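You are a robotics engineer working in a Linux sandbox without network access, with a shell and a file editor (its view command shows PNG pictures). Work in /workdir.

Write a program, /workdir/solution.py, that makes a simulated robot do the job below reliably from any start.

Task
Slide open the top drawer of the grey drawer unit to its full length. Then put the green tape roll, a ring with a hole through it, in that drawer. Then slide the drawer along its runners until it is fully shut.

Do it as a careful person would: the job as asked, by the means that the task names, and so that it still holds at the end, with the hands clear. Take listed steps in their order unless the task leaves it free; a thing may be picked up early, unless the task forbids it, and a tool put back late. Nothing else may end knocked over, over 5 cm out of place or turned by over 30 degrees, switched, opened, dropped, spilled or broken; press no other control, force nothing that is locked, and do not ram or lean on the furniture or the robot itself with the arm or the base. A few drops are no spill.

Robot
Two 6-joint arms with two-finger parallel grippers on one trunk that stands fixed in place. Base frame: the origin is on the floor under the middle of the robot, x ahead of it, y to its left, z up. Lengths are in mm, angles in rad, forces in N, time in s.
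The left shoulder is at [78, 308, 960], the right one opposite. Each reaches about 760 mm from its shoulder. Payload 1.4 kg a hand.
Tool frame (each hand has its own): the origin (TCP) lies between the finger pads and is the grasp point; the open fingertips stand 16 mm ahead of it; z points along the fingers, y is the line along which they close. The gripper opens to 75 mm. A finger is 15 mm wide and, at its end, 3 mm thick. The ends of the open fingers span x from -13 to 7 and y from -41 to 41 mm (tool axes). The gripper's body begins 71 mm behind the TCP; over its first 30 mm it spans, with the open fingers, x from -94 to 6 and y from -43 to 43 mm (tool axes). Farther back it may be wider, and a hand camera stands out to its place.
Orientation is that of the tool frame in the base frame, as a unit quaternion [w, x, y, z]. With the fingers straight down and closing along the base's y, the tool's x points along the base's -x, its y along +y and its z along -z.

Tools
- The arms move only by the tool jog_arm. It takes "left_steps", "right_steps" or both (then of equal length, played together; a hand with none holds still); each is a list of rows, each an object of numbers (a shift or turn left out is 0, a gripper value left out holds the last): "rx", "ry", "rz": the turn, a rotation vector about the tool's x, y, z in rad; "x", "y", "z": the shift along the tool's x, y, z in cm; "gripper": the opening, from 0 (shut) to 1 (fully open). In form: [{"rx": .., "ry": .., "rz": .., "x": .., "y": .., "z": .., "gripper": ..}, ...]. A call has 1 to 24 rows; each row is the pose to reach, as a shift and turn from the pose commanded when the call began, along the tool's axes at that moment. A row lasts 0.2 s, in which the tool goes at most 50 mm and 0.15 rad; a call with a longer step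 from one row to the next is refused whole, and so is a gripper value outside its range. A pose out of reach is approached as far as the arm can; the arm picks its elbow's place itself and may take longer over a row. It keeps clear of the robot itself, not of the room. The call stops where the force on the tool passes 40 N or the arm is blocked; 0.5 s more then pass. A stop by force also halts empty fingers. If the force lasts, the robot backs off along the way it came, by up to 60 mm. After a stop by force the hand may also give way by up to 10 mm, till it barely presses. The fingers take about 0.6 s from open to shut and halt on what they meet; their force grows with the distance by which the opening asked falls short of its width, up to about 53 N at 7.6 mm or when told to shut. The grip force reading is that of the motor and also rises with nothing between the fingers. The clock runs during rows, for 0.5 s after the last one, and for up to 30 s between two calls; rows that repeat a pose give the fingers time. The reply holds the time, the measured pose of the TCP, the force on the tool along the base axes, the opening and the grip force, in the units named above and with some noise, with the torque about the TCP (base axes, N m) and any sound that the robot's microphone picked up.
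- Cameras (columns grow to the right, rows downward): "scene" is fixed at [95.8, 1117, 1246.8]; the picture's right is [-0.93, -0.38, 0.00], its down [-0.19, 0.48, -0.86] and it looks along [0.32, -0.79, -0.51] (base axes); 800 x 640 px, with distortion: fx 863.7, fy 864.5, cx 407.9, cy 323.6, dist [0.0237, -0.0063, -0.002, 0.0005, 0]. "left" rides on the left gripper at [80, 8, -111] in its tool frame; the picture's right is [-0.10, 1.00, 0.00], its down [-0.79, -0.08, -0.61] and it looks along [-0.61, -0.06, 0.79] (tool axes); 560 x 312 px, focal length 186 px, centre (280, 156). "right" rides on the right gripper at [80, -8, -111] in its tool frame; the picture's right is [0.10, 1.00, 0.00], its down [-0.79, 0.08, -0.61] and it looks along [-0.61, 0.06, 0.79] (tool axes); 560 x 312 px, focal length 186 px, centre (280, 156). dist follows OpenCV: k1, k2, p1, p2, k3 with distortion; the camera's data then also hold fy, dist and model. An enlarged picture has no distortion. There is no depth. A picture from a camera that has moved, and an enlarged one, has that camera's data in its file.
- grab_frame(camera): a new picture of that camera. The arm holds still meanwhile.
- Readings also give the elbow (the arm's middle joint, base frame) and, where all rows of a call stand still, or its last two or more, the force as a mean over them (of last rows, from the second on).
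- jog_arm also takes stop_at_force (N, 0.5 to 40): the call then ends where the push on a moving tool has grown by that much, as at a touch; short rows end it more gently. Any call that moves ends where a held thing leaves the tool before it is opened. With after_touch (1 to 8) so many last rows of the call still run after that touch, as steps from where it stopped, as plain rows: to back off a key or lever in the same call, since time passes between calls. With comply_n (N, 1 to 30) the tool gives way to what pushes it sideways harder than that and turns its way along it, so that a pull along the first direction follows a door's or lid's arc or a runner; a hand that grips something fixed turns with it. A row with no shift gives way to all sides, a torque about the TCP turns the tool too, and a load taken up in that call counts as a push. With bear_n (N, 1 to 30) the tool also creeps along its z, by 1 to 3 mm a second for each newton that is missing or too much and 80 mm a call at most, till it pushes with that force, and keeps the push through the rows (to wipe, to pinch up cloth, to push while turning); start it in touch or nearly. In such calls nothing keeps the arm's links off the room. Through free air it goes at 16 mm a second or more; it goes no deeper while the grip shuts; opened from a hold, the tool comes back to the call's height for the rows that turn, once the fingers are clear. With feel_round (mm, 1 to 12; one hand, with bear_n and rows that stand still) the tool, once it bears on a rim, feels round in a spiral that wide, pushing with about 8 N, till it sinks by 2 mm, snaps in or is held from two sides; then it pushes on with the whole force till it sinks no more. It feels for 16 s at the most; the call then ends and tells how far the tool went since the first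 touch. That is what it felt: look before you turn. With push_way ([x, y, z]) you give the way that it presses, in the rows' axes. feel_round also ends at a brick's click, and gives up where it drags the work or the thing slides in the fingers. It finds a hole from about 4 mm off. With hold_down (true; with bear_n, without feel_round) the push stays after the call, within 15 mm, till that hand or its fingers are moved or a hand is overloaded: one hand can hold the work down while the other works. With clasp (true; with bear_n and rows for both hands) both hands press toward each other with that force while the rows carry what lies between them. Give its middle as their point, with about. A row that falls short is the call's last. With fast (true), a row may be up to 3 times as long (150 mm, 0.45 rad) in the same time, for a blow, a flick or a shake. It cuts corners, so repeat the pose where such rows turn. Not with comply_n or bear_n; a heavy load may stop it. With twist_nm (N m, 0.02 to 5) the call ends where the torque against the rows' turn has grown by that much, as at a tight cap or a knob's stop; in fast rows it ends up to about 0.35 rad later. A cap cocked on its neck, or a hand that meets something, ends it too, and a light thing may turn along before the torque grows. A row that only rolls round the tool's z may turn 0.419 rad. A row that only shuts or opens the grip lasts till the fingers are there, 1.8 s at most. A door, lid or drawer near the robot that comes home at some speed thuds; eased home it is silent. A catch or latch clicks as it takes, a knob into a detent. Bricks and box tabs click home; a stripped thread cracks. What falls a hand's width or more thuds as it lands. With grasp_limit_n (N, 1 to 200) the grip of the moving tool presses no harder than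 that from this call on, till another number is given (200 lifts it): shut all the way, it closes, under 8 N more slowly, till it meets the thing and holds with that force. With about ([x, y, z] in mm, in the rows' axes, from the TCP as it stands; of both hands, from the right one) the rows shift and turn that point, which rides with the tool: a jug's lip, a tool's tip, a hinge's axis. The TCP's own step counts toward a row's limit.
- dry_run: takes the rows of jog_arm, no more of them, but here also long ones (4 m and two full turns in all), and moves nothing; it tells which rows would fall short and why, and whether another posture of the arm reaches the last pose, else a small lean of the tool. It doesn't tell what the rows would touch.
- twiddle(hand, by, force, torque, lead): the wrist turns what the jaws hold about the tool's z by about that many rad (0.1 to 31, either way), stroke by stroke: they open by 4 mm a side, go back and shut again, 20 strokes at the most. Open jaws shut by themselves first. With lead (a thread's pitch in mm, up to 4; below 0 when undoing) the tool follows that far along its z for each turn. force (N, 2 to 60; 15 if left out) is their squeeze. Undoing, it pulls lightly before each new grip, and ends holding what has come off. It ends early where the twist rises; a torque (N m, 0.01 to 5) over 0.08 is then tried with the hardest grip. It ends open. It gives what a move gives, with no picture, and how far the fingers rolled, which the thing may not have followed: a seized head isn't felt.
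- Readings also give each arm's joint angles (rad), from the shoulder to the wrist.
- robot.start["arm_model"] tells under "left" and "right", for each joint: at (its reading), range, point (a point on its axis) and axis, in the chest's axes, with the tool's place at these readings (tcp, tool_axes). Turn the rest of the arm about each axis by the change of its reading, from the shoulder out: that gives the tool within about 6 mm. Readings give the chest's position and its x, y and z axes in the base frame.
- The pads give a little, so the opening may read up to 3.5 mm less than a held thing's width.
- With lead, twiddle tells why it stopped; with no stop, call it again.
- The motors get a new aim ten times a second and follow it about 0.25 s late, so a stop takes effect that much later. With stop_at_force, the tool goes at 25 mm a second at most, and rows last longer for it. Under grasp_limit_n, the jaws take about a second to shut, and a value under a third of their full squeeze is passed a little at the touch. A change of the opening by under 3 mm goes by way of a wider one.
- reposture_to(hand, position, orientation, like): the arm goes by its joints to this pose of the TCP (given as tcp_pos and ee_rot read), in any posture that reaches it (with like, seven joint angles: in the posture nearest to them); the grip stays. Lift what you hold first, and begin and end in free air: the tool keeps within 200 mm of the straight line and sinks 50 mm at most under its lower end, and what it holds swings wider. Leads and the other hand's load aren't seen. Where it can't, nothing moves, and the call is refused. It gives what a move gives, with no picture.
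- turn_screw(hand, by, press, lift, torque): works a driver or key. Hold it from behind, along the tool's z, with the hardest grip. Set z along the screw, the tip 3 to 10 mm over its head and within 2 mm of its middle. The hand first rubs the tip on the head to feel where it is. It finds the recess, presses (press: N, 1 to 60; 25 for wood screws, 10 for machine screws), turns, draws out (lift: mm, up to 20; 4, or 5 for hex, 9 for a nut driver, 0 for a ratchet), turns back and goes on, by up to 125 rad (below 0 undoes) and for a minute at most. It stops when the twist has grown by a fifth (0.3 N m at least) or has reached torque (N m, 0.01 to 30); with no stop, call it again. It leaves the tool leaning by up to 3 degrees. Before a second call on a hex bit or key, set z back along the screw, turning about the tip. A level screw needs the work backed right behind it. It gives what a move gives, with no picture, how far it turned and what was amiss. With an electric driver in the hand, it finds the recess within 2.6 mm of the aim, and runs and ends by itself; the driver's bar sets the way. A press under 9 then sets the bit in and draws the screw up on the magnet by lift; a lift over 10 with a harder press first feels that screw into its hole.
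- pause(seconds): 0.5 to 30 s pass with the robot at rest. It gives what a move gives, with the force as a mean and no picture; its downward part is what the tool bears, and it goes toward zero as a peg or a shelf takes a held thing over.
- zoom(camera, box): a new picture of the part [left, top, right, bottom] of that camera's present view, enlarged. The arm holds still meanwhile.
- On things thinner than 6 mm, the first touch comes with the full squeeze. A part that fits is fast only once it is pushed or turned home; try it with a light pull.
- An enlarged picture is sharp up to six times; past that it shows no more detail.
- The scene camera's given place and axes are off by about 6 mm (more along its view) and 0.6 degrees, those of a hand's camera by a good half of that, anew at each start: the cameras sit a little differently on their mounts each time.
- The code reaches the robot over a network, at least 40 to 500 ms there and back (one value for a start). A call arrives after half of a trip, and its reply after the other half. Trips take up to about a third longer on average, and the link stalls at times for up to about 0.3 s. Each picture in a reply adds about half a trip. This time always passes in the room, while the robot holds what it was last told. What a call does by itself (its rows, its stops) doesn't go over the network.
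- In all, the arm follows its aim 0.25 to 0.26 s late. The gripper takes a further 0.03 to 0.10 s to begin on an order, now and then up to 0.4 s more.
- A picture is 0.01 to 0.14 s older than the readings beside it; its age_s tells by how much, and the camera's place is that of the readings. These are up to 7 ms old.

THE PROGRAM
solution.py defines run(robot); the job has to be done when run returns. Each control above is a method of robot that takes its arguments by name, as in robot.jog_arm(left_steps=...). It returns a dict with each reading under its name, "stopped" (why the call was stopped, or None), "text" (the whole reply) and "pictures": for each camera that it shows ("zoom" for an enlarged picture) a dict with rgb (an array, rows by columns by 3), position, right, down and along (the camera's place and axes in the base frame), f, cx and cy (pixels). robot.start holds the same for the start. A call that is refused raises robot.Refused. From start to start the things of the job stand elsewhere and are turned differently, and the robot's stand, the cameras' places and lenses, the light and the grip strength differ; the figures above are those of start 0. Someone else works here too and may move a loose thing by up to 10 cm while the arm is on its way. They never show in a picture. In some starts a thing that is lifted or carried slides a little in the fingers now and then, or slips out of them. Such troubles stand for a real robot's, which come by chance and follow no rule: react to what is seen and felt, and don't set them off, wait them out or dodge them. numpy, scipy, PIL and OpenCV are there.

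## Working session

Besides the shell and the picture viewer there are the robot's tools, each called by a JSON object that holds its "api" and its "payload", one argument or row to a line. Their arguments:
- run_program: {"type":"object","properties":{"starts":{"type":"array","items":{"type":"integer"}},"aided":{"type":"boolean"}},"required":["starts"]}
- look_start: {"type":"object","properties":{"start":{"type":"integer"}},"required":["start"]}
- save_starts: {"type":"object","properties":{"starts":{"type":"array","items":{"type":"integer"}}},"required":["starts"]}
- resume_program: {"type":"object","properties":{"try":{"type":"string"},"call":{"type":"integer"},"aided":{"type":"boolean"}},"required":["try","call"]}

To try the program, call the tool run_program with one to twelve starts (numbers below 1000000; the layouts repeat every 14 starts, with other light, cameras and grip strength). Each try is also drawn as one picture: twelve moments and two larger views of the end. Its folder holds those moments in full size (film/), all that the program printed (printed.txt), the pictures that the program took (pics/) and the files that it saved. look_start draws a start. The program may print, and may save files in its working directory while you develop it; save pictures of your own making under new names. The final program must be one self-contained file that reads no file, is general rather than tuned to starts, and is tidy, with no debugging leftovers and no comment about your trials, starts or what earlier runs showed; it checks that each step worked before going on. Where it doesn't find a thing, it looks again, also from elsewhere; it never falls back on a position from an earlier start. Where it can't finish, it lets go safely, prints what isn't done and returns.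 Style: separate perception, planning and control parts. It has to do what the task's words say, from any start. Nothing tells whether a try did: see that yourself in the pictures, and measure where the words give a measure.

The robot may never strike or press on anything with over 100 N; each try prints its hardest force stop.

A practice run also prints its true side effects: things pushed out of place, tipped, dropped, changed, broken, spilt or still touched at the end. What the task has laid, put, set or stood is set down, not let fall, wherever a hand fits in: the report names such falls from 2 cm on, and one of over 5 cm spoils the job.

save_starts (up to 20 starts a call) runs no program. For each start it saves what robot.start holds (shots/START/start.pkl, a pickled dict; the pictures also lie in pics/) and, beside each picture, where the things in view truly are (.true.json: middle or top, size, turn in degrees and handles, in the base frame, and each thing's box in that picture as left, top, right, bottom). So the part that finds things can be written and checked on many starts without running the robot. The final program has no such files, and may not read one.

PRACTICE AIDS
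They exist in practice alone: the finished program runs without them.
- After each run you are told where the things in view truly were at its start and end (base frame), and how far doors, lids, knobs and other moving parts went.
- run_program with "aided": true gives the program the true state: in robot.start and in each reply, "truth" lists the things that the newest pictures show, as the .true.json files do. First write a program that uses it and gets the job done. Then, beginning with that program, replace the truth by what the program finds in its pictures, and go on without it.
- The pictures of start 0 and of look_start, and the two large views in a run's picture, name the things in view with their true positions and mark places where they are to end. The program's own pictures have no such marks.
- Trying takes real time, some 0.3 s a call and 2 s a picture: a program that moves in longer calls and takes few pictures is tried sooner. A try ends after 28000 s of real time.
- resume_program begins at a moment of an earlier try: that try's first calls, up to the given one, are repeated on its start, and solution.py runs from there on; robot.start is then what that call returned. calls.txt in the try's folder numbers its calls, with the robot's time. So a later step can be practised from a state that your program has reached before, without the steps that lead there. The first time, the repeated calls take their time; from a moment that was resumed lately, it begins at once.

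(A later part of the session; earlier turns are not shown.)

{"api": "run_program", "payload": {
  "starts": [0,7,2,9],
  "aided": true
}}

```text
start 0: the program ran to its end; ended at 154 s after 87 calls; force stops 0; side effects: none; picture: runs/010_start0/film.png
truly, at the start (base frame, mm): top drawer unit drawer middle [647.0, 435.0, 503.0], slid to 0.0 (shut 0.0, open 455.0); insulating tape middle [507.0, 539.0, 609.0], turned -120.0 degrees; pliers middle [158.0, 615.0, 758.0], turned 15.0 degrees; test key middle [267.0, 755.0, 769.0], slid to -0.0 (shut 0.0, open 2.0); cell tester middle [232.0, 763.0, 759.0], turned -45.0 degrees; pencil middle [321.0, 781.0, 754.0], turned -37.0 degrees; parts scale middle [-7.0, 467.0, 759.0], turned -45.0 degrees; pen pot middle [410.0, 820.0, 799.0], turned -45.0 degrees
truly, at the end (base frame, mm): top drawer unit drawer middle [325.0, 113.0, 503.0], slid to 455.0 (shut 0.0, open 455.0); insulating tape middle [371.0, 276.0, 500.0], turned -121.0 degrees; top drawer unit drawer inside top [368.0, 156.0, 490.0], turned -45.0 degrees; pliers middle [158.0, 615.0, 758.0], turned 15.0 degrees; test key middle [267.0, 755.0, 769.0], slid to -0.0 (shut 0.0, open 2.0); cell tester middle [232.0, 763.0, 759.0], turned -45.0 degrees; pencil middle [321.0, 781.0, 754.0], turned -37.0 degrees; parts scale middle [-7.0, 467.0, 759.0], turned -45.0 degrees; pen pot middle [410.0, 820.0, 799.0], turned -45.0 degrees; insulating tape middle [361.0, 162.0, 500.0], turned -45.0 degrees
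truly, parts that move: top drawer unit drawer slides from 0 (shut) to 455 (open) mm: 0 at the start, 0 to 455 on the way, 455 at the end; test key slides from 0 (shut) to 2 (open) mm: -0 at the start, -0 to -0 on the way, -0 at the end; middle drawer unit drawer slides from 0 (shut) to 455 (open) mm: 0 at the start, 0 to 0 on the way, 0 at the end
Done: find the drawer unit
Done: open the top drawer fully
Done: put the green tape roll in the drawer
  the left arm did not reach its goal
  the left arm did not reach its goal
  the left arm did not reach its goal
  the left arm did not reach its goal
Not done: shut the drawer

start 7: the program ran to its end; ended at 214 s after 127 calls; force stops 0; side effects: none; picture: runs/010_start7/film.png
truly, at the start (base frame, mm): top drawer unit drawer middle [765.0, -50.0, 503.0], slid to 0.0 (shut 0.0, open 455.0); insulating tape middle [707.0, -76.0, 609.0], turned -124.0 degrees; parts scale tare button middle [239.0, 380.0, 769.0], slid to -0.0 (shut 0.0, open 2.0); parts scale middle [325.0, 435.0, 759.0], turned -90.0 degrees; pliers middle [547.0, 423.0, 758.0], turned -30.0 degrees
truly, at the end (base frame, mm): top drawer unit drawer middle [765.0, -50.0, 503.0], slid to 0.2 (shut 0.0, open 455.0); parts scale tare button middle [239.0, 380.0, 769.0], slid to -0.0 (shut 0.0, open 2.0); parts scale middle [325.0, 435.0, 759.0], turned -90.0 degrees; pliers middle [547.0, 423.0, 758.0], turned -30.0 degrees
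truly, parts that move: top drawer unit drawer slides from 0 (shut) to 455 (open) mm: 0 at the start, 0 to 433 on the way, 0.2 at the end; parts scale tare button slides from 0 (shut) to 2 (open) mm: -0 at the start, -0 to -0 on the way, -0 at the end; middle drawer unit drawer slides from 0 (shut) to 455 (open) mm: 0 at the start, 0 to 0 on the way, 0 at the end
Done: find the drawer unit
  the drawer's front is against the robot's column, about 434 of 455 mm out
Done: open the top drawer fully
Done: put the green tape roll in the drawer
Done: shut the drawer

start 2: the program ran to its end; ended at 193 s after 129 calls; force stops 0; side effects: none; picture: runs/010_start2/film.png
truly, at the start (base frame, mm): top drawer unit drawer middle [611.0, 400.0, 503.0], slid to 0.0 (shut 0.0, open 455.0); insulating tape middle [639.0, 550.0, 609.0], turned -12.0 degrees; pliers middle [123.0, 580.0, 758.0], turned 15.0 degrees; parts scale middle [-43.0, 431.0, 759.0], turned -45.0 degrees; cell tester middle [197.0, 728.0, 759.0], turned -45.0 degrees; pencil middle [286.0, 746.0, 754.0], turned -37.0 degrees; pen pot middle [374.0, 785.0, 799.0], turned -45.0 degrees; small cube middle [28.0, 714.0, 770.0], turned -42.0 degrees
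truly, at the end (base frame, mm): top drawer unit drawer middle [417.0, 206.0, 503.0], slid to 274.2 (shut 0.0, open 455.0); insulating tape middle [551.0, 246.0, 500.0], turned -12.0 degrees; top drawer unit drawer inside top [460.0, 248.0, 490.0], turned -45.0 degrees; pliers middle [123.0, 580.0, 758.0], turned 15.0 degrees; parts scale middle [-43.0, 431.0, 759.0], turned -45.0 degrees; cell tester middle [197.0, 728.0, 759.0], turned -45.0 degrees; pencil middle [286.0, 746.0, 754.0], turned -37.0 degrees; insulating tape middle [440.0, 313.0, 500.0], turned -45.0 degrees; mini screwdriver middle [364.0, 260.0, 494.0], turned -42.0 degrees; mini screwdriver middle [336.0, 232.0, 494.0], turned -45.0 degrees; pen pot middle [374.0, 785.0, 799.0], turned -45.0 degrees; small cube middle [28.0, 714.0, 770.0], turned -42.0 degrees
truly, parts that move: top drawer unit drawer slides from 0 (shut) to 455 (open) mm: 0 at the start, 0 to 414.5 on the way, 274.2 at the end; middle drawer unit drawer slides from 0 (shut) to 455 (open) mm: 0 at the start, 0 to 0 on the way, 0 at the end; test key slides from 0 (shut) to 2 (open) mm: -0 at the start, -0 to -0 on the way, -0 at the end
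Done: find the drawer unit
  the drawer's front is against the robot's column, about 410 of 455 mm out
Done: open the top drawer fully
  the roll is not where it was seen
Done: put the green tape roll in the drawer
  the left arm did not reach its goal
  no clear way for the left arm
  no clear way for the left arm
  no clear way for the left arm
Not done: shut the drawer

start 9: the program ran to its end; ended at 218 s after 152 calls; force stops 0; side effects: none; picture: runs/010_start9/film.png
truly, at the start (base frame, mm): top drawer unit drawer middle [815.0, -100.0, 503.0], slid to 0.0 (shut 0.0, open 455.0); insulating tape middle [702.0, -43.0, 609.0], turned -52.0 degrees; parts scale tare button middle [289.0, 330.0, 769.0], slid to -0.0 (shut 0.0, open 2.0); parts scale middle [375.0, 385.0, 759.0], turned -90.0 degrees; pliers middle [597.0, 373.0, 758.0], turned -30.0 degrees
truly, at the end (base frame, mm): top drawer unit drawer middle [814.0, -100.0, 503.0], slid to 0.2 (shut 0.0, open 455.0); insulating tape middle [1012.0, -149.0, 500.0], turned -71.0 degrees; parts scale tare button middle [289.0, 330.0, 769.0], slid to -0.0 (shut 0.0, open 2.0); parts scale middle [375.0, 385.0, 759.0], turned -90.0 degrees; pliers middle [597.0, 373.0, 758.0], turned -30.0 degrees
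truly, parts that move: top drawer unit drawer slides from 0 (shut) to 455 (open) mm: 0 at the start, 0 to 455 on the way, 0.2 at the end; parts scale tare button slides from 0 (shut) to 2 (open) mm: -0 at the start, -0 to -0 on the way, -0 at the end; middle drawer unit drawer slides from 0 (shut) to 455 (open) mm: 0 at the start, 0 to 0 on the way, 0 at the end
Done: find the drawer unit
Done: open the top drawer fully
  the roll is not where it was seen
  the roll is not where it was seen
Done: put the green tape roll in the drawer
Done: shut the drawer
```

```bash
cd /workdir && echo S0; sed -n '/lower_onto/,$p' runs/010_start0/trace.txt | cut -c1-230 | head -24; echo S2; sed -n '/locate_tape/,$p' runs/010_start2/trace.txt | cut -c1-230 | grep -v dry | head -90
```

```text
S0
>> lower_onto 490.0
66 t126 l 4 [73. -84.2 512.8] lag [0.5 -0.4 -2. ] [-0. -0.3 0.1] F [0 -1 2] w 61.2 
67 t127 l 1 [71.5 -82.4 512.6] lag [2. -2.1 -1.8] [-0.4 0.3 0.1] F [-1 -1 1] w 74.8 
68 t130 l 8 [83.6 -88.2 575.9] lag [-1.1 1.9 4.2] [-0.2 -0.5 -0.1] F [-1 0 -3] w 74.8 
>> locate_tape
69 TAPE (([59.4, -78.3, 487.5]), [0.42, -0.18, 0.89]) true (([66.5, -82. , 500. ]), 0) (([154.1, -8.5, 500. ]), 0)
>> stroke -1
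>> choose_hold -1
 left 70.0 265.0 [0. -172. 536.] [-0.0, 0.0, -1.0] (np.float64(265.0), np.float64(140.0))
>> take_hold 265.0
71 t134 l 7 [261.8 -169. 591.4] lag [2.9 -2.5 0.2] [0.2 0.2 -0.4] F [-1 1 2] w 51.9 
72 FIT score 70 share 0.67 open 455.0 true 455.0 chg [-2. -0.5 0.2] [6.8 13.6 14.9 0. ] yaw -134.0 mount [-2.2 3.3 2.1]
73 t137 l 4 [260. -148.5 584.8] lag [7.9 -26. -20.6] [-1.4 1. 0.4] F [-4 5 13] w 51.7 ["left hand out of reach, approached as far as the arm can: row 3 (row 3: the arm would meet the robot's body; short by 6.0 mm and 0.0 rad)", 't
74 t138 l 3 [260. -148.6 584.8] lag [14.6 -41.1 -20.3] [-2.4 1.2 0.3] F [-5 5 15] w 51.7 ["left hand out of reach, approached as far as the arm can: row 1 (row 1: the arm would meet the robot's body; short by 11.0 mm and 0.0 rad)"
!! take_hold the left arm did not reach its goal
!! stroke the left arm did not reach its goal
>> stroke -1
>> choose_hold -1
 left 70.0 250.0 [0. -172. 536.] [-0.0, 0.0, -1.0] (np.float64(250.0), np.float64(155.0))
>> take_hold 250.0
76 t140 l 1 [260. -148.6 584.8] lag [-0.4 -40.9 6.7] [-1.4 1. 0.4] F [-5 5 14] w 51.7 ["left hand out of reach, approached as far as the arm can: row 1 (row 1: the arm would meet the robot's body; short by 26.0 mm and 0.017 rad)",
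77 t141 l 1 [260. -148.6 584.8] lag [-0.4 -40.9 6.7] [-2.4 1.2 0.3] F [-5 5 15] w 51.7 ["left hand out of reach, approached as far as the arm can: row 1 (row 1: the arm would meet the robot's body; short by 26.0 mm and 0.0 rad)", 
!! take_hold the left arm did not reach its goal
!! stroke the left arm did not reach its goal
S2
>> locate_tape
60 TAPE None true (([-367., -87., 609.]), 0) (([82.7, -60.1, 500. ]), 0)
61 TAPE (([-380.7, -83.1, 591.4]), [0.07, 0.0, 1.0]) true (([-367., -87., 609.]), 0) (([82.7, -60.1, 500. ]), 0)
>> pick
>> drag_nearer 18.0
 hook left [-371.4 -83.6 632.3] lean 35 az -105
63 t108 l 24 [-251.2 -83.5 693.3] lag [-2.2 -3.6 -4.1] [-0.2 -0.4 -0.6] F [6 -1 2] w 0.3 
64 t110 l 6 [-338.9 -92.9 686.1] lag [-0.4 -3.2 -5.1] [-0.2 -0.5 -0.2] F [-2 0 -1] w 0.3 
65 FIT score 33 share 0.89 open 410.1 true 414.4 chg [-1.6 -0.9 0.9] [5.8 -5.8 -6.3 0. ] yaw -135.1 mount [1. 6.9 -4.5]
66 TAPE (([-307.6, -142. , 608.9]), [0.06, 0.04, 1.0]) true (([-301.2, -142.8, 609. ]), 0)
67 t113 l 8 [-310.7 -102.5 738. ] lag [-4.2 -0.8 8.1] [0.8 -0.2 -0.1] F [-7 3 -4] w 0.3 
!! drag_nearer the roll is not where it was seen
>> locate_tape
68 TAPE (([-308.7, -138. , 609.9]), [0.1, 0.03, 0.99]) true (([-301.2, -142.8, 609. ]), 0)
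>> pick
 grasp left [-304.1 -139.6 621.5] lean 23 az 161
70 t118 l 17 [-281.7 -148.3 692.3] lag [1.6 -0.8 -5. ] [-0.3 0.5 0.5] F [4 -1 2] w 75.0 
71 t119 l 1 [-281.8 -148.2 689.6] lag [4.7 -0.8 -8.5] [-0.3 1. 0.3] F [-1 -1 2] w 75.0 
72 FIT score 26 share 0.80 open 410.1 true 414.4 chg [-1.4 -0.8 1.3] [1.2 -3.8 -4.8 0. ] yaw -135.1 mount [0.9 6.9 -4.5]
73 TAPE (([-303.3, -136.3, 610.4]), [0.07, -0.07, 1.0]) true (([-301.2, -142.8, 609. ]), 0)
74 t122 l 6 [-283.6 -142.8 644.6] lag [-0.3 0.7 -4.8] [-0.3 -0.1 -0. ] F [8 -4 4] w 75.0 
75 t122 l 1 [-291.4 -139.3 648.1] lag [2.5 -1.3 -4.7] [-0.5 0.7 -0.1] F [3 -2 2] w 75.0 
76 t123 l 1 [-287.5 -141.5 644.1] lag [1.2 -0.9 -0.6] [-0.4 0.2 -0.1] F [-2 1 0] w 75.0 
77 t124 l 1 [-287.5 -141.7 644.2] lag [0.2 -0.5 2.6] [-0.4 0.1 -0.1] F [-5 1 -2] w 75.0 
78 t125 l 1 [-285. -142.2 643.9] lag [-3. 0.3 5.7] [-0.3 -0.5 -0. ] F [1 0 -1] w 75.0 
79 TAPE (([-304.1, -139.4, 610.9]), [0.05, -0.06, 1.0]) true (([-301.2, -142.8, 609. ]), 0)
80 t127 l 4 [-303.4 -138. 633.8] lag [0.8 -2.7 -5.2] [-0.3 0.5 0.1] F [11 -4 4] w 75.0 
81 t128 l 2 [-302.4 -139. 627.1] lag [3.7 -4.6 -9.3] [-0.4 0.8 0.2] F [-5 1 0] w 75.0 
82 t129 l 1 [-298.9 -141.2 620.8] lag [2.8 -4.2 -6.8] [-0.2 0.6 0.1] F [-9 3 -1] w 75.0 
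83 t130 l 1 [-298.7 -141.3 620.4] lag [2.1 -4. -4.7] [-0.3 0.5 0.1] F [3 -1 2] w 75.0 
84 t131 l 1 [-298.8 -141.2 620.7] lag [1.6 -3.9 -3.3] [-0.3 0.5 0.1] F [-3 1 0] w 75.0 
85 TAPE (([-304.6, -142.7, 610.3]), [0.05, -0.05, 1.0]) true (([-301.2, -142.8, 609. ]), 0)
86 t133 l 1 [-298.8 -141.3 620.6] lag [1.7 -3.8 -3.2] [-0.3 0.5 0.1] F [1 -1 1] w 60.3 
87 t134 l 4 [-292.5 -143.5 622.4] lag [-4.7 -1.6 11. ] [-0.3 -0.8 0.1] F [-10 4 -6] w 60.3 
88 t136 l 4 [-295.5 -142.9 635. ] lag [-8. 0. 12.6] [-0.3 -1.4 0.2] F [-7 3 -5] w 60.3 
89 HELD (([0.1, -0.4, 10.4]), [-0.34, 0.03, -0.94]) guess [-0.6 0. 11.5] [-0.33, 0.03, -0.94]
>> lay_in_drawer
 set_down left [62.6 58.3 510.9] lean 22 az 161
90 t142 l 24 [62.1 52.2 636.1] lag [-1.9 5. 2.2] [0.1 -0.6 -0.3] F [-1 -2 -1] w 60.3 
91 t144 l 6 [61.3 56.7 544.1] lag [-1.1 0.6 -4.8] [-0.1 -0.5 -0.1] F [0 -3 4] w 60.3 
92 t145 l 1 [61.7 58.4 535.2] lag [-0.2 0.5 -4.1] [-0.1 -0.5 -0.1] F [1 -3 3] w 60.3 
93 HELD (([-1.2, -0.3, 12.1]), [-0.32, 0.03, -0.95]) guess [0.1 -0.4 10.4] [-0.34, 0.03, -0.94]
94 FIT score 71 share 0.74 open 410.1 true 414.4 chg [-0.4 0.4 -0.4] [8.3 -7.3 3.2 0. ] yaw -135.1 mount [0.9 6.9 -4.5]
95 t147 l 3 [62.9 61.3 525.1] lag [-0.6 -2.4 -3.3] [-0.4 0.4 -0.2] F [1 -3 3] w 60.3 
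>> lower_onto 490.0
96 t148 l 3 [63.1 60.6 511.3] lag [-0.7 -1.7 -4. ] [-0.3 0.1 -0.2] F [1 -3 3] w 60.3 
97 t150 l 1 [62.8 61.7 511.5] lag [-0.5 -2.9 -4.2] [-0.4 0.3 -0. ] F [0 -3 2] w 75.1 
98 t152 l 8 [78.7 53. 571.1] lag [-0.8 1.8 5.6] [-0.1 -0.3 -0.5] F [-2 4 -6] w 75.1 
>> locate_tape
99 TAPE (([56.3, 67. , 497. ]), [0.11, -0.05, 0.99]) true (([50.9, 66.5, 500. ]), 0) (([82.7, -60.1, 500. ]), 0)
>> stroke -1
>> choose_hold -1
 left 70.0 210.0 [0. -172. 536.] [-0.0, 0.0, -1.0] (np.float64(210.0), np.float64(135.13888220628883))
>> take_hold 210.0
101 t156 l 9 [208.6 -170.3 591.9] lag [0.4 -2.1 -0.2] [-0. 0.3 -0.4] F [0 -2 0] w 52.0 
102 FIT score 67 share 0.73 open 410.1 true 414.4 chg [-1.6 0.4 1.1] [-1.2 8.2 6.2 0. ] yaw -134.7 mount [1. 6.7 -4.6]
103 t158 l 3 [209.2 -170.5 579.2] lag [1.2 -3.5 -15.4] [0.6 0.4 0.7] F [1 1 3] w 52.0 ["left hand out of reach, approached as far as the arm can: row 3 (row 3: the arm would meet the robot's body; short by 15.0 mm and 0.017 rad)"]
104 t159 l 2 [209.2 -170.5 579.2] lag [1.1 -1.7 -19.3] [0.1 0.3 0.3] F [0 2 2] w 52.0 ["left hand out of reach, approached as far as the arm can: row 1 (row 1: the arm would meet the robot's body; short by 8.0 mm and 0.0 rad)"]
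!! take_hold the left arm did not reach its goal
!! stroke the left arm did not reach its goal
>> stroke -1
>> choose_hold -1
 left 70.0 195.0 [0. -172. 536.] [-0.0, 0.0, -1.0] (np.float64(195.0), np.float64(125.0))
>> take_hold 195.0
106 t161 l 1 [196.1 -172.3 586.9] lag [-0.8 0. 0. ] [0.5 0.2 0.1] F [2 0 -6] w 52.0 
107 FIT score 58 share 0.62 open 410.1 true 414.4 chg [-0.1 0. -0.3] [-1.7 -1.6 -0.1 0. ] yaw -135.1 mount [1. 6.7 -4.6]
108 t162 l 2 [193.3 -170.6 568.8] lag [0.9 -1.4 -4.8] [-0. 0.5 -0. ] F [-1 2 4] w 52.0 
109 t163 l 1 [194.3 -172. 564.1] lag [1.6 -1.4 -4.9] [0.1 0.4 -0. ] F [-1 1 3] w 52.0 
110 t165 l 4 [195.6 -172.3 535.9] lag [0.9 -1.2 -4.7] [0. 0.4 -0.1] F [-1 0 3] w 52.0 
111 t166 l 1 [195.9 -173.2 535.4] lag [0.7 -0.2 -4.2] [0.6 0.4 -0.1] F [-2 0 4] w 12.4 
>> slide -125.0 10.0 125.66
112 t169 l 13 [86.3 -172.5 534.8] lag [-15.4 -1. -3.6] [0.5 -2.3 0.2] F [6 6 0] w 11.9 
113 t170 l 2 [74.8 -171.7 534.6] lag [-15.9 -1.8 -3.4] [0.4 -2.3 0.2] F [4 5 0] w 11.9 
114 t172 l 3 [78.9 -172.1 534.7] lag [-3.7 -0.5 -2.8] [0.3 -1.5 0.3] F [-2 2 -1] w 12.0 
115 t173 l 1 [76.3 -171. 534.2] lag [-1.1 -1.5 -2.3] [-0.1 -0.7 0.3] F [-1 1 -1] w 52.1 
116 t174 l 4 [77. -171.4 582.4] lag [-1.8 -1.1 -0.5] [-0.3 -0.5 0.2] F [0 0 -6] w 52.1 
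>> stroke -1
>> choose_hold -1
 left 70.0 195.0 [0. -172. 536.] [-0.0, 0.0, -1.0] (191.07646111621062, np.float64(29.076461116210623))
>> take_hold 191.08
118 t176 l 4 [190.2 -168.4 593.6] lag [0.6 -4.6 -4.7] [-0.4 -0.2 -0.1] F [-1 0 -1] w 52.1 
119 FIT score 96 share 0.73 open 307.3 true 300.4 chg [1. -0. 0.2] [-1.6 0.6 -6.3 18.3] yaw -135.2 mount [1. 6.7 -4.6]
120 t179 l 2 [190.2 -173.4 564.9] lag [1.5 -3.2 -5.6] [-0.1 -0.3 0. ] F [-2 -2 3] w 52.1 
121 t180 l 4 [193. -172.7 535.5] lag [-0.4 -2.4 -5.2] [-0.1 -0.1 -0.1] F [-2 0 3] w 52.1 
122 t181 l 1 [192.4 -172.6 535. ] lag [0.2 -2.6 -4.7] [0.1 -0. 0.2] F [-1 1 3] w 12.0 
>> slide -29.08 10.0 29.24
123 t183 l 3 [170.3 -172.8 535. ] lag [-6.9 -2.4 -4.7] [0.1 -1.1 0.3] F [5 3 1] w 12.0 
124 t184 l 1 [164.1 -172.5 534.9] lag [-7.7 -2.7 -4.6] [-0.1 -1.3 0.3] F [6 5 1] w 12.0 
125 t184 l 2 [165.5 -172. 534.8] lag [-1.3 -2.9 -4. ] [0.1 -1. 0.3] F [-4 1 1] w 12.0 
126 t186 l 1 [162.9 -169.8 534.5] lag [1.3 -5.1 -3.7] [-0.7 -0.2 0.1] F [-2 1 1] w 52.2 
```

```bash
cd /workdir && sed -n '/locate_tape/,$p' runs/010_start9/trace.txt | cut -c1-200 | sed -e '/lay_in/,/stroke/d' | head -130
```

```text
>> locate_tape
62 TAPE (([-129.2, -58.1, 611.2]), [0.04, 0.03, 1.0]) true (([-128., -57., 609.]), 0) (([51., -60., 500.]), 0)
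>> pick
>> drag_nearer 18.0
 hook right [-116.6 -56.2 629. ] lean 52 az 107
64 t101 r 24 [-30.6 -19.4 672.2] lag [-4.5 0.5 6.9] [-0.3 -0.7 -0.3] F [-5 -1 -3] w 0.1 
65 t103 r 7 [-73.7 -36.5 669.3] lag [0.4 -1.7 -3.7] [-0.2 -0.5 0. ] F [2 2 3] w 0.1 
66 FIT score 51 share 0.80 open 455.0 true 455.0 chg [-0.2 -2.6 0.8] [-0.1 -1.9 -4.7 0. ] yaw -179.6 mount [-5.3 2.6 -0.6]
67 TAPE None true (([-154., 7., 609.]), 0)
68 t106 r 8 [-39. -25.1 709.3] lag [-3.6 0.2 8.1] [-0.9 -0.2 -0.1] F [-6 -2 -6] w 0.1 
!! drag_nearer the roll is not where it was seen
>> locate_tape
69 TAPE (([-103.7, -20.7, 628.5]), [0.01, 0.4, 0.92]) true (([-154., 7., 609.]), 0) (([51., -60., 500.]), 0)
>> pick
>> drag_nearer 18.0
 hook right [-94.4 -20.5 632.3] lean 35 az 104
71 t108 r 3 [-64.7 -12.4 693.7] lag [-0.9 3.8 -4.2] [0.3 -0.7 0.2] F [9 3 4] w 0.1 
72 t108 r 1 [-62.4 -9.8 682.3] lag [-0.6 4.8 -5.1] [-0.1 -0.5 0. ] F [5 1 4] w 0.1 
73 FIT score 78 share 0.81 open 455.0 true 455.0 chg [0.4 1.3 -0.7] [3.1 -3.2 2.9 0. ] yaw -179.9 mount [-5.3 2.6 -0.6]
74 TAPE (([-156.8, 5.6, 608.3]), [0.03, -0.06, 1.0]) true (([-154., 7., 609.]), 0)
75 t112 r 8 [-31.5 -5. 738.1] lag [-3.8 1.6 8.1] [-1.1 -0.4 0. ] F [-6 -2 -2] w 0.1 
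!! drag_nearer the roll is not where it was seen
>> locate_tape
76 TAPE (([-153.2, 4.9, 610.8]), [0.04, -0.01, 1.0]) true (([-154., 7., 609.]), 0) (([51., -60., 500.]), 0)
>> pick
>> drag_nearer 18.0
 hook right [-140.5 5.6 629. ] lean 52 az 102
78 t114 r 4 [-96.2 19.7 670.4] lag [-0.6 0.9 -2.7] [-0.3 0.3 0.1] F [7 1 6] w 0.1 
79 FIT score 66 share 0.80 open 455.0 true 455.0 chg [-0.1 -0.2 0.1] [-0.9 -0.2 -1.2 0. ] yaw 179.9 mount [-5.3 2.6 -0.6]
80 TAPE (([-154.6, 5. , 610.2]), [0.03, -0.01, 1.0]) true (([-154., 7., 609.]), 0)
81 t116 r 5 [-128.4 11. 653.2] lag [2.7 0.6 -6.7] [0.4 -0.1 0. ] F [11 2 7] w 0.1 
82 t117 r 1 [-127.7 10.3 652.5] lag [5.4 1. -10. ] [0.6 -0.1 0.1] F [1 0 2] w 0.1 
83 t118 r 1 [-125.9 10. 649.6] lag [6. 1.6 -10. ] [0.6 -0.2 0.2] F [-6 0 -2] w 0.1 
84 TAPE (([-152.8, 1.5, 609.9]), [0.04, -0.01, 1.0]) true (([-154., 7., 609.]), 0)
85 t119 r 3 [-137.2 4.7 633.2] lag [3.3 -0.8 -7.7] [1.1 -0.2 0.2] F [10 2 6] w 0.1 
86 t120 r 1 [-140.2 2.4 634.9] lag [3.5 -1. -7.1] [1. -0.3 0.3] F [-1 0 -1] w 0.1 
87 t122 r 5 [-145.8 0.4 628.1] lag [9.1 1. -18.3] [2.6 -0.4 0.3] F [6 3 6] w 0.1 
88 t126 r 17 [-71.8 30.3 627.3] lag [12. 5.7 -17.5] [3.9 -0.6 -0.1] F [-4 -3 -2] w 0.1 
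89 t127 r 3 [-61. 33.1 628.2] lag [1.1 2.9 -0.4] [1.3 -0.4 -0.2] F [-3 -1 -6] w 0.1 
90 t129 r 8 [-21.6 43. 668.6] lag [-3.6 0.9 8.1] [-1. -0. -0.2] F [-5 -1 -6] w 0.1 
91 t130 r 2 [-28.6 43.2 682.8] lag [-1.7 0.9 5.9] [-0.2 0. -0.1] F [-3 -1 -6] w 0.1 
>> locate_tape
92 TAPE (([-71.9, 33.1, 610.3]), [0.04, -0.01, 1.0]) true (([-72., 34., 609.]), 0)
>> pick
 grasp right [-66.1 34.8 621.3] lean 33 az -164
94 t135 r 18 [-33.5 46.1 692.1] lag [1.8 0.2 -5.9] [0.4 0.8 -0.6] F [5 2 2] w 74.4 
95 t136 r 1 [-32.6 44.8 683.3] lag [4.4 0.8 -8.9] [0.4 0.9 -0.3] F [-4 -1 0] w 74.4 
96 FIT score 88 share 0.74 open 455.0 true 455.0 chg [0. 0.3 -0.1] [-0.4 4.5 0.3 0. ] yaw 179.7 mount [-4.9 2.6 -0.9]
97 TAPE (([-71.7, 32.5, 609.9]), [0.03, 0.01, 1.0]) true (([-72., 34., 609.]), 0)
98 t138 r 6 [-50. 39.7 642.7] lag [3.1 -0.4 -6.2] [0.4 0.9 -0. ] F [4 2 3] w 74.4 
99 t139 r 1 [-51.3 37.9 644.9] lag [3.1 0.1 -5.8] [0.4 0.9 -0. ] F [6 3 3] w 74.4 
100 TAPE (([-71.7, 32.2, 610.9]), [0.02, 0.0, 1.0]) true (([-72., 34., 609.]), 0)
101 t141 r 4 [-66. 33.6 623.4] lag [3.3 0.4 -6.5] [0.4 0.9 0.1] F [10 2 4] w 74.4 
102 TAPE (([-71.7, 31.8, 611.2]), [0.01, 0.0, 1.0]) true (([-72., 34., 609.]), 0)
103 t142 r 1 [-67.2 33.4 623.8] lag [4.5 0.6 -6.9] [0.4 0.9 -0. ] F [-2 -1 -1] w 58.8 
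104 t144 r 4 [-60.5 35.3 625.2] lag [-2.2 -1.2 7.7] [0.5 0. 0. ] F [-8 -2 -5] w 58.8 
105 t145 r 4 [-61.4 35.1 635.8] lag [-8. -2.8 11.7] [0.2 -1.4 0.1] F [10 4 2] w 58.8 
106 t146 r 2 [-74.9 31.2 655. ] lag [0.3 -0.4 -3.9] [0.2 0.2 0. ] F [15 5 5] w 58.8 
107 t148 r 3 [-68.4 33. 642. ] lag [-0.1 -0.5 -3.1] [0.3 -0.1 0.1] F [-4 0 0] w 58.8 
108 HELD (([2.3, 0.5, 13.4]), [-0.54, 0.0, -0.84]) guess [1.7 0. 13.5] [-0.54, 0.0, -0.84]
>> choose_hold -1
 right 70.0 355.0 [0. 172. 536.] [-0.0, 0.0, -1.0] (np.float64(355.0), np.float64(285.0))
>> take_hold 355.0
118 t163 r 11 [351.2 171.7 589.9] lag [2.5 -0.8 0.2] [-0.1 0.3 0. ] F [0 -1 -2] w 52.1 
119 FIT score 114 share 0.84 open 455.7 true 455.0 chg [0. 2.6 1.5] [-6.1 -3.4 3.1 0.7] yaw 179.8 mount [-4.7 2.5 -1.2]
120 t165 r 3 [354.7 171.7 564.9] lag [2.8 -0.5 -0.7] [-0.1 0.1 0. ] F [0 0 3] w 52.1 
121 t166 r 4 [356.8 171.3 537.2] lag [0.9 0.2 -1.8] [-0.1 -0.1 -0.1] F [1 0 3] w 52.1 
122 t168 r 1 [357.6 171.2 536.8] lag [0.1 0.3 -1.4] [-0.3 -0.1 0. ] F [0 2 4] w 11.9 
>> slide -285.0 10.0 285.11
123 t173 r 24 [156.1 172.1 538.2] lag [-34.3 -0.6 -2.8] [-0.2 -6.9 -0.2] F [7 0 5] w 11.9 
124 t175 r 5 [104.8 172.4 538.3] lag [-32.2 -1. -2.9] [-0.3 -7. -0.2] F [14 0 10] w 11.9 
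125 t176 r 2 [92.2 172.3 538.4] lag [-31.6 -0.8 -3. ] [-0.3 -6.9 -0.2] F [13 0 8] w 11.9 
126 t177 r 2 [89. 172.1 536.3] lag [-40.4 -0.6 -0.9] [-0.3 -7.3 -0.2] F [1 0 3] w 11.9 ['right hand out of reach, approached as far as the arm can: row 2 (row 2: the arm is stretched; short by 6.0 mm 
127 t178 r 6 [90.1 171.7 538. ] lag [-0.3 -0.2 -2.7] [-0.3 -0.5 -0.2] F [-7 -1 1] w 12.0 
128 t180 r 1 [90.7 171.4 538.2] lag [-0.9 0.1 -2.9] [-0.2 -0.7 -0.1] F [0 0 0] w 52.1 
129 t182 r 4 [91.8 171.2 579.7] lag [-2. 0.3 5.6] [-0.1 -0.1 -0.1] F [-5 0 -3] w 52.1 
>> stroke -1
>> choose_hold -1
 right -20.0 200.0 [0. 0. 516.] [-0.64, 0.0, -0.77] (None, np.float64(207.10148768013005))
>> take_hold
131 t187 r 20 [221.8 -1.7 561.3] lag [0.6 1.4 -2.1] [-0.1 0.4 -0.5] F [1 0 2] w 37.9 
132 FIT score 121 share 0.85 open 195.0 true 192.9 chg [0.6 -0.6 0.5] [-0.9 8.6 -5.4 7.9] yaw 179.8 mount [-4.7 2.5 -1.2]
133 t189 r 2 [214.2 -1.4 538.4] lag [-0.5 2.8 -3.1] [-0.2 0.7 -0.2] F [0 0 4] w 37.9 
134 t190 r 4 [193.4 -0. 516.3] lag [1. 2.8 -3.4] [-1. 0.4 -0.3] F [2 -1 4] w 37.9 
135 t192 r 1 [193.8 1.1 515.1] lag [0.6 1.7 -2.2] [-0.5 0.4 -0.2] F [2 0 6] w 11.5 
>> slide -170.01 10.0 170.64
136 t196 r 18 [26.1 3. 516.9] lag [-2.3 -0.3 -4. ] [0.1 -0.9 0.1] F [8 2 10] w 11.5 
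>> slide -70.0 2.5
137 t197 r 5 [14.5 3.1 517.2] lag [-2.7 -0.3 -4.3] [0.2 -1.1 0. ] F [7 2 7] w 11.5 
138 t199 r 5 [-1.4 3.2 517.1] lag [1.2 -0.5 -4.2] [-0.2 -0.4 0.1] F [10 5 10] w 11.5 ['heard: click']
139 t200 r 5 [-2.4 3.6 516.8] lag [-9.8 -0.9 -3.9] [2.2 -2.1 0.2] F [15 5 15] w 11.5 
140 t202 r 5 [-3.1 3.9 516.2] lag [-21.1 -1.2 -3.3] [4.3 -4.2 0.4] F [19 3 20] w 12.0 
141 t204 r 5 [-3.8 4.6 515.7] lag [-32.4 -1.8 -2.8] [6.7 -6.2 0.7] F [20 0 21] w 12.0 
142 t205 r 5 [-6.2 3.9 514.6] lag [-42. -1.1 -1.7] [8.1 -7.2 0.9] F [10 -10 14] w 12.0 
143 t206 r 5 [-6.2 3.9 514.6] lag [-54. -1.1 -1.7] [8.1 -7.2 0.9] F [10 -9 12] w 12.0 ['right hand out of reach, approached as far as the arm can: row 1 (row 1: joint 2 at its end (1 is at the shoulde
144 t208 r 8 [-3.5 3. 516.6] lag [-2.4 2.4 -3.6] [-1.3 -1.1 -0. ] F [-4 -6 -5] w 11.9 
145 t210 r 1 [-3. 2.7 516.7] lag [-2.9 2.7 -3.7] [-1.3 -1.2 0.1] F [0 -1 0] w 37.6 
146 t211 r 4 [31.4 11.1 544.3] lag [-5.2 -5.7 7. ] [0.7 0.1 0.4] F [-5 -3 -6] w 37.6 
147 t212 r 1 [27. 1.2 557.2] lag [-3. -4.2 4.8] [0.1 0.5 0.2] F [-1 0 -2] w 37.6 
149 t213 r 1 [27.4 1.4 556.9] lag [-3.4 -4.3 5.1] [0.3 0.5 0.2] F [-2 0 -3] w 37.6 
150 FIT score 119 share 0.82 open 0.4 true 0.2 chg [-0.5 -0.6 0.3] [1.5 -0.1 -2.4 0.4] yaw 179.7 mount [-4.7 2.5 -1.2]
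>> clear_hand
152 t218 r 17 [200.2 103.1 893.6] lag [-5.7 -3.6 4.8] [-0.3 -0.5 0.6] F [-5 -2 -1] w 74.7 
cpu 32.380208177
```

```bash
cd /workdir && sed -n '/^126 /,$p' runs/010_start2/trace.txt | cut -c1-260 | head -24; echo; sed -n '1,/look_into/p' runs/010_start2/trace.txt | cut -c1-200 | grep -v '^>>' | tail -48
```

```text
126 t186 l 1 [162.9 -169.8 534.5] lag [1.3 -5.1 -3.7] [-0.7 -0.2 0.1] F [-2 1 1] w 52.2 
127 t187 l 4 [165.5 -173.7 581.5] lag [-1.3 -1.2 -0.7] [0.1 -0.3 0.3] F [1 -1 -6] w 52.2 
>> stroke -1
>> choose_hold -1
 left -25.0 285.0 [0. 0. 516.] [-0.34, 0.0, -0.94] (None, np.float64(303.97130211325043))
>> take_hold
!! take_hold no clear way for the left arm
!! stroke no clear way for the left arm
>> stroke -1
>> choose_hold -1
 left -25.0 285.0 [0. 0. 516.] [-0.34, 0.0, -0.94] (None, np.float64(303.97130211325043))
>> take_hold
!! take_hold no clear way for the left arm
!! stroke no clear way for the left arm
>> stroke -1
>> choose_hold -1
 left -25.0 285.0 [0. 0. 516.] [-0.34, 0.0, -0.94] (None, np.float64(303.97130211325043))
>> take_hold
!! take_hold no clear way for the left arm
!! stroke no clear way for the left arm
>> clear_hand
129 t193 l 17 [-9.1 -242.6 819.5] lag [-0. -2.8 -2.2] [-0.2 -0.1 0.1] F [3 0 1] w 74.8 
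cpu 31.507370875

5 t18 l 11 [46. 2.7 644.4] lag [-1.5 -2.7 -6.2] [-0.3 0.5 0.6] F [1 -5 4] w 74.8 
6 t19 l 1 [45.3 -0. 637.2] lag [-2.3 -2.7 -5.3] [-0.4 0.1 0.2] F [2 -3 3] w 74.8 
7 FIT score 110 share 0.79 open 0.0 true 0.0 chg [0.4 2.4 -3.3] [2.3 4.5 3.1 0. ] yaw -136.3 mount [1. 6.9 -4.5]
9 t21 l 3 [17.9 5.1 571.7] lag [0.2 -5.9 -5.6] [0.4 0.3 0.3] F [1 2 -1] w 38.3 
10 t22 l 1 [18.3 1.9 567.7] lag [0.8 -7.7 -5.6] [0.5 0.6 0.5] F [1 0 2] w 38.3 
11 FIT score 98 share 0.67 open 0.1 true 0.0 chg [0.7 -0.1 0. ] [-0. -2. -1.7 0.1] yaw -134.9 mount [1. 6.9 -4.5]
12 t24 l 3 [9.7 -1.6 541.6] lag [0.8 -6.1 -4.9] [0.4 0.5 0.3] F [2 -3 5] w 38.3 
13 t25 l 4 [-0. -2. 515.4] lag [0.9 -4.2 -4.3] [0.4 0.4 0.4] F [1 -2 4] w 38.3 
14 t26 l 1 [0.3 -2.1 515.2] lag [0.6 -4. -4.1] [0.2 0.3 0.3] F [1 -1 4] w 11.7 
15 t32 l 22 [34.8 -1.1 514.6] lag [21.1 -5. -3.5] [5.4 1.1 0.1] F [-4 2 -1] w 11.7 
16 t36 l 22 [255. -4.2 518.3] lag [20.3 -1.9 -7.2] [4.5 0.5 0.2] F [-4 -2 4] w 11.7 
17 t38 l 2 [265.7 -4.4 518.6] lag [21.6 -1.7 -7.5] [4.6 0.4 0.1] F [-6 -2 4] w 11.7 
18 t38 l 1 [275.5 -4.1 518.7] lag [21.4 -2. -7.6] [4.6 0.5 0.2] F [-6 -2 4] w 11.7 
19 t40 l 4 [272.2 -3.5 518.7] lag [3.6 -4.6 -3.7] [2.5 1.2 0.3] F [3 2 0] w 11.7 
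20 t41 l 1 [275.8 -5.6 516.8] lag [-0.1 -2.4 -1.8] [0.5 0.4 0.2] F [1 1 0] w 37.8 
21 t42 l 4 [290.4 -10.3 557.2] lag [2.5 2.3 4.8] [0.3 0. -0.2] F [0 3 -4] w 37.8 
 left 70.0 200.0 [0. -172. 536.] [-0.0, 0.0, -1.0] (np.float64(70.0), np.float64(130.0))
23 t49 l 24 [76.4 -159.4 606.5] lag [0.4 0.5 -2.7] [-0.1 0.1 -0.4] F [1 0 2] w 52.0 
24 t50 l 1 [70.4 -173.7 592.4] lag [0.6 -0.4 -2.6] [-0.1 0.1 -0.4] F [1 1 4] w 52.0 
25 FIT score 62 share 0.68 open 275.3 true 267.9 chg [-1.8 0. 0. ] [2.3 2.7 -0.5 0. ] yaw -134.8 mount [1. 6.9 -4.5]
26 t52 l 3 [70.3 -171.3 564. ] lag [0.3 -1.1 -2.5] [0.1 0.2 -0. ] F [1 1 1] w 52.0 
27 t53 l 4 [68.9 -171.4 535. ] lag [1.4 -1.7 -1.5] [0. 0.3 -0.2] F [1 0 2] w 52.0 
28 t55 l 1 [68.6 -173. 534.9] lag [1.7 -0.1 -1.4] [0.5 0.4 0.2] F [-1 1 4] w 11.7 
29 t58 l 11 [168.2 -173.7 535.1] lag [11.2 0.6 -1.6] [0.9 2.2 0.1] F [-6 1 7] w 11.7 
30 t59 l 2 [180.4 -173.9 535.1] lag [10.1 0.8 -1.6] [1.1 2.1 0.1] F [-6 1 9] w 11.7 
31 t60 l 2 [178.6 -174.2 535.5] lag [2.7 -1.2 -2.2] [0.7 1.1 0.2] F [4 5 4] w 11.8 
32 t61 l 1 [179.4 -175.1 534.3] lag [2. -0.3 -1. ] [0.4 0.3 0.3] F [1 2 2] w 52.1 
33 t62 l 4 [179.9 -177. 581.1] lag [1.5 1.6 2.2] [0.4 0.2 0.2] F [3 -1 -4] w 52.1 
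 left 70.0 195.0 [0. -172. 536.] [-0.0, 0.0, -1.0] (np.float64(70.0), np.float64(125.0))
35 t64 l 4 [73.4 -176.9 588. ] lag [-2.3 4.4 2.5] [0.7 -0.2 0.2] F [0 0 -2] w 52.1 
36 t65 l 1 [70.6 -173. 590.8] lag [-2.9 5.4 2.7] [0.8 -0.4 0.1] F [1 -1 -3] w 52.1 
37 FIT score 60 share 0.68 open 387.2 true 376.5 chg [-0. 0.1 0.4] [-0.2 -0.8 -0.9 0. ] yaw -135.0 mount [1. 6.9 -4.5]
38 t67 l 3 [66.4 -167.5 568.6] lag [0.7 0.9 -1.9] [0.1 0.5 -0.1] F [0 -1 3] w 52.1 
39 t68 l 1 [68.7 -170.8 563.1] lag [2.1 -0.3 -1. ] [-0.1 0.7 0. ] F [0 1 3] w 52.1 
40 t70 l 4 [69.9 -172. 536.2] lag [2.1 -0.3 -1.2] [0.1 0.6 -0.1] F [0 0 3] w 52.1 
41 t71 l 1 [69.8 -173.2 535.9] lag [2.3 0.8 -0.9] [0.4 0.7 0.4] F [1 0 4] w 12.2 
42 t72 l 5 [73.3 -172.9 535.9] lag [10.7 0.6 -0.9] [0.5 1.3 0.4] F [-5 -2 2] w 12.2 
43 t74 l 5 [81.9 -173.1 535.7] lag [14.2 0.8 -0.7] [0.6 2.1 0.4] F [-6 -2 2] w 12.2 
44 t76 l 5 [95.8 -173.2 535.8] lag [12.3 0.9 -0.8] [0.7 2. 0.4] F [-7 -4 4] w 12.2 
45 t77 l 5 [107.6 -173.3 535.9] lag [12.4 1. -0.9] [0.7 2. 0.4] F [-5 -3 4] w 12.2 
46 t79 l 5 [111.6 -173.5 535.7] lag [20.5 1.1 -0.7] [0.9 3.7 0.3] F [-8 -4 7] w 12.2 
47 t81 l 5 [113.2 -174. 534.7] lag [30.9 1.7 0.3] [1.4 6.7 0.2] F [-11 -8 8] w 12.3 
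48 t82 l 5 [114.9 -174.3 534.1] lag [41.2 2. 0.9] [2.1 9.5 0.1] F [-15 -9 8] w 12.2 
49 t84 l 5 [116.3 -174.9 533.3] lag [51.7 2.6 1.7] [2.6 12.5 0.1] F [-20 -11 9] w 12.0 
50 t86 l 5 [117.5 -175.3 532.6] lag [62.5 3. 2.4] [3. 15.5 0.2] F [-19 -10 8] w 12.1 
51 t89 l 11 [111.2 -174.7 534.4] lag [7.3 -0.2 -2.2] [0.8 2.4 0.6] F [3 1 7] w 12.1 
52 t90 l 1 [113.6 -171.8 533.5] lag [5. -3.1 -1.3] [-0.4 1.1 0.4] F [1 1 3] w 52.1 
53 t91 l 4 [119.7 -176.2 579. ] lag [-1.2 1.4 3.2] [0.5 0.3 0.2] F [0 0 -6] w 52.1 
```

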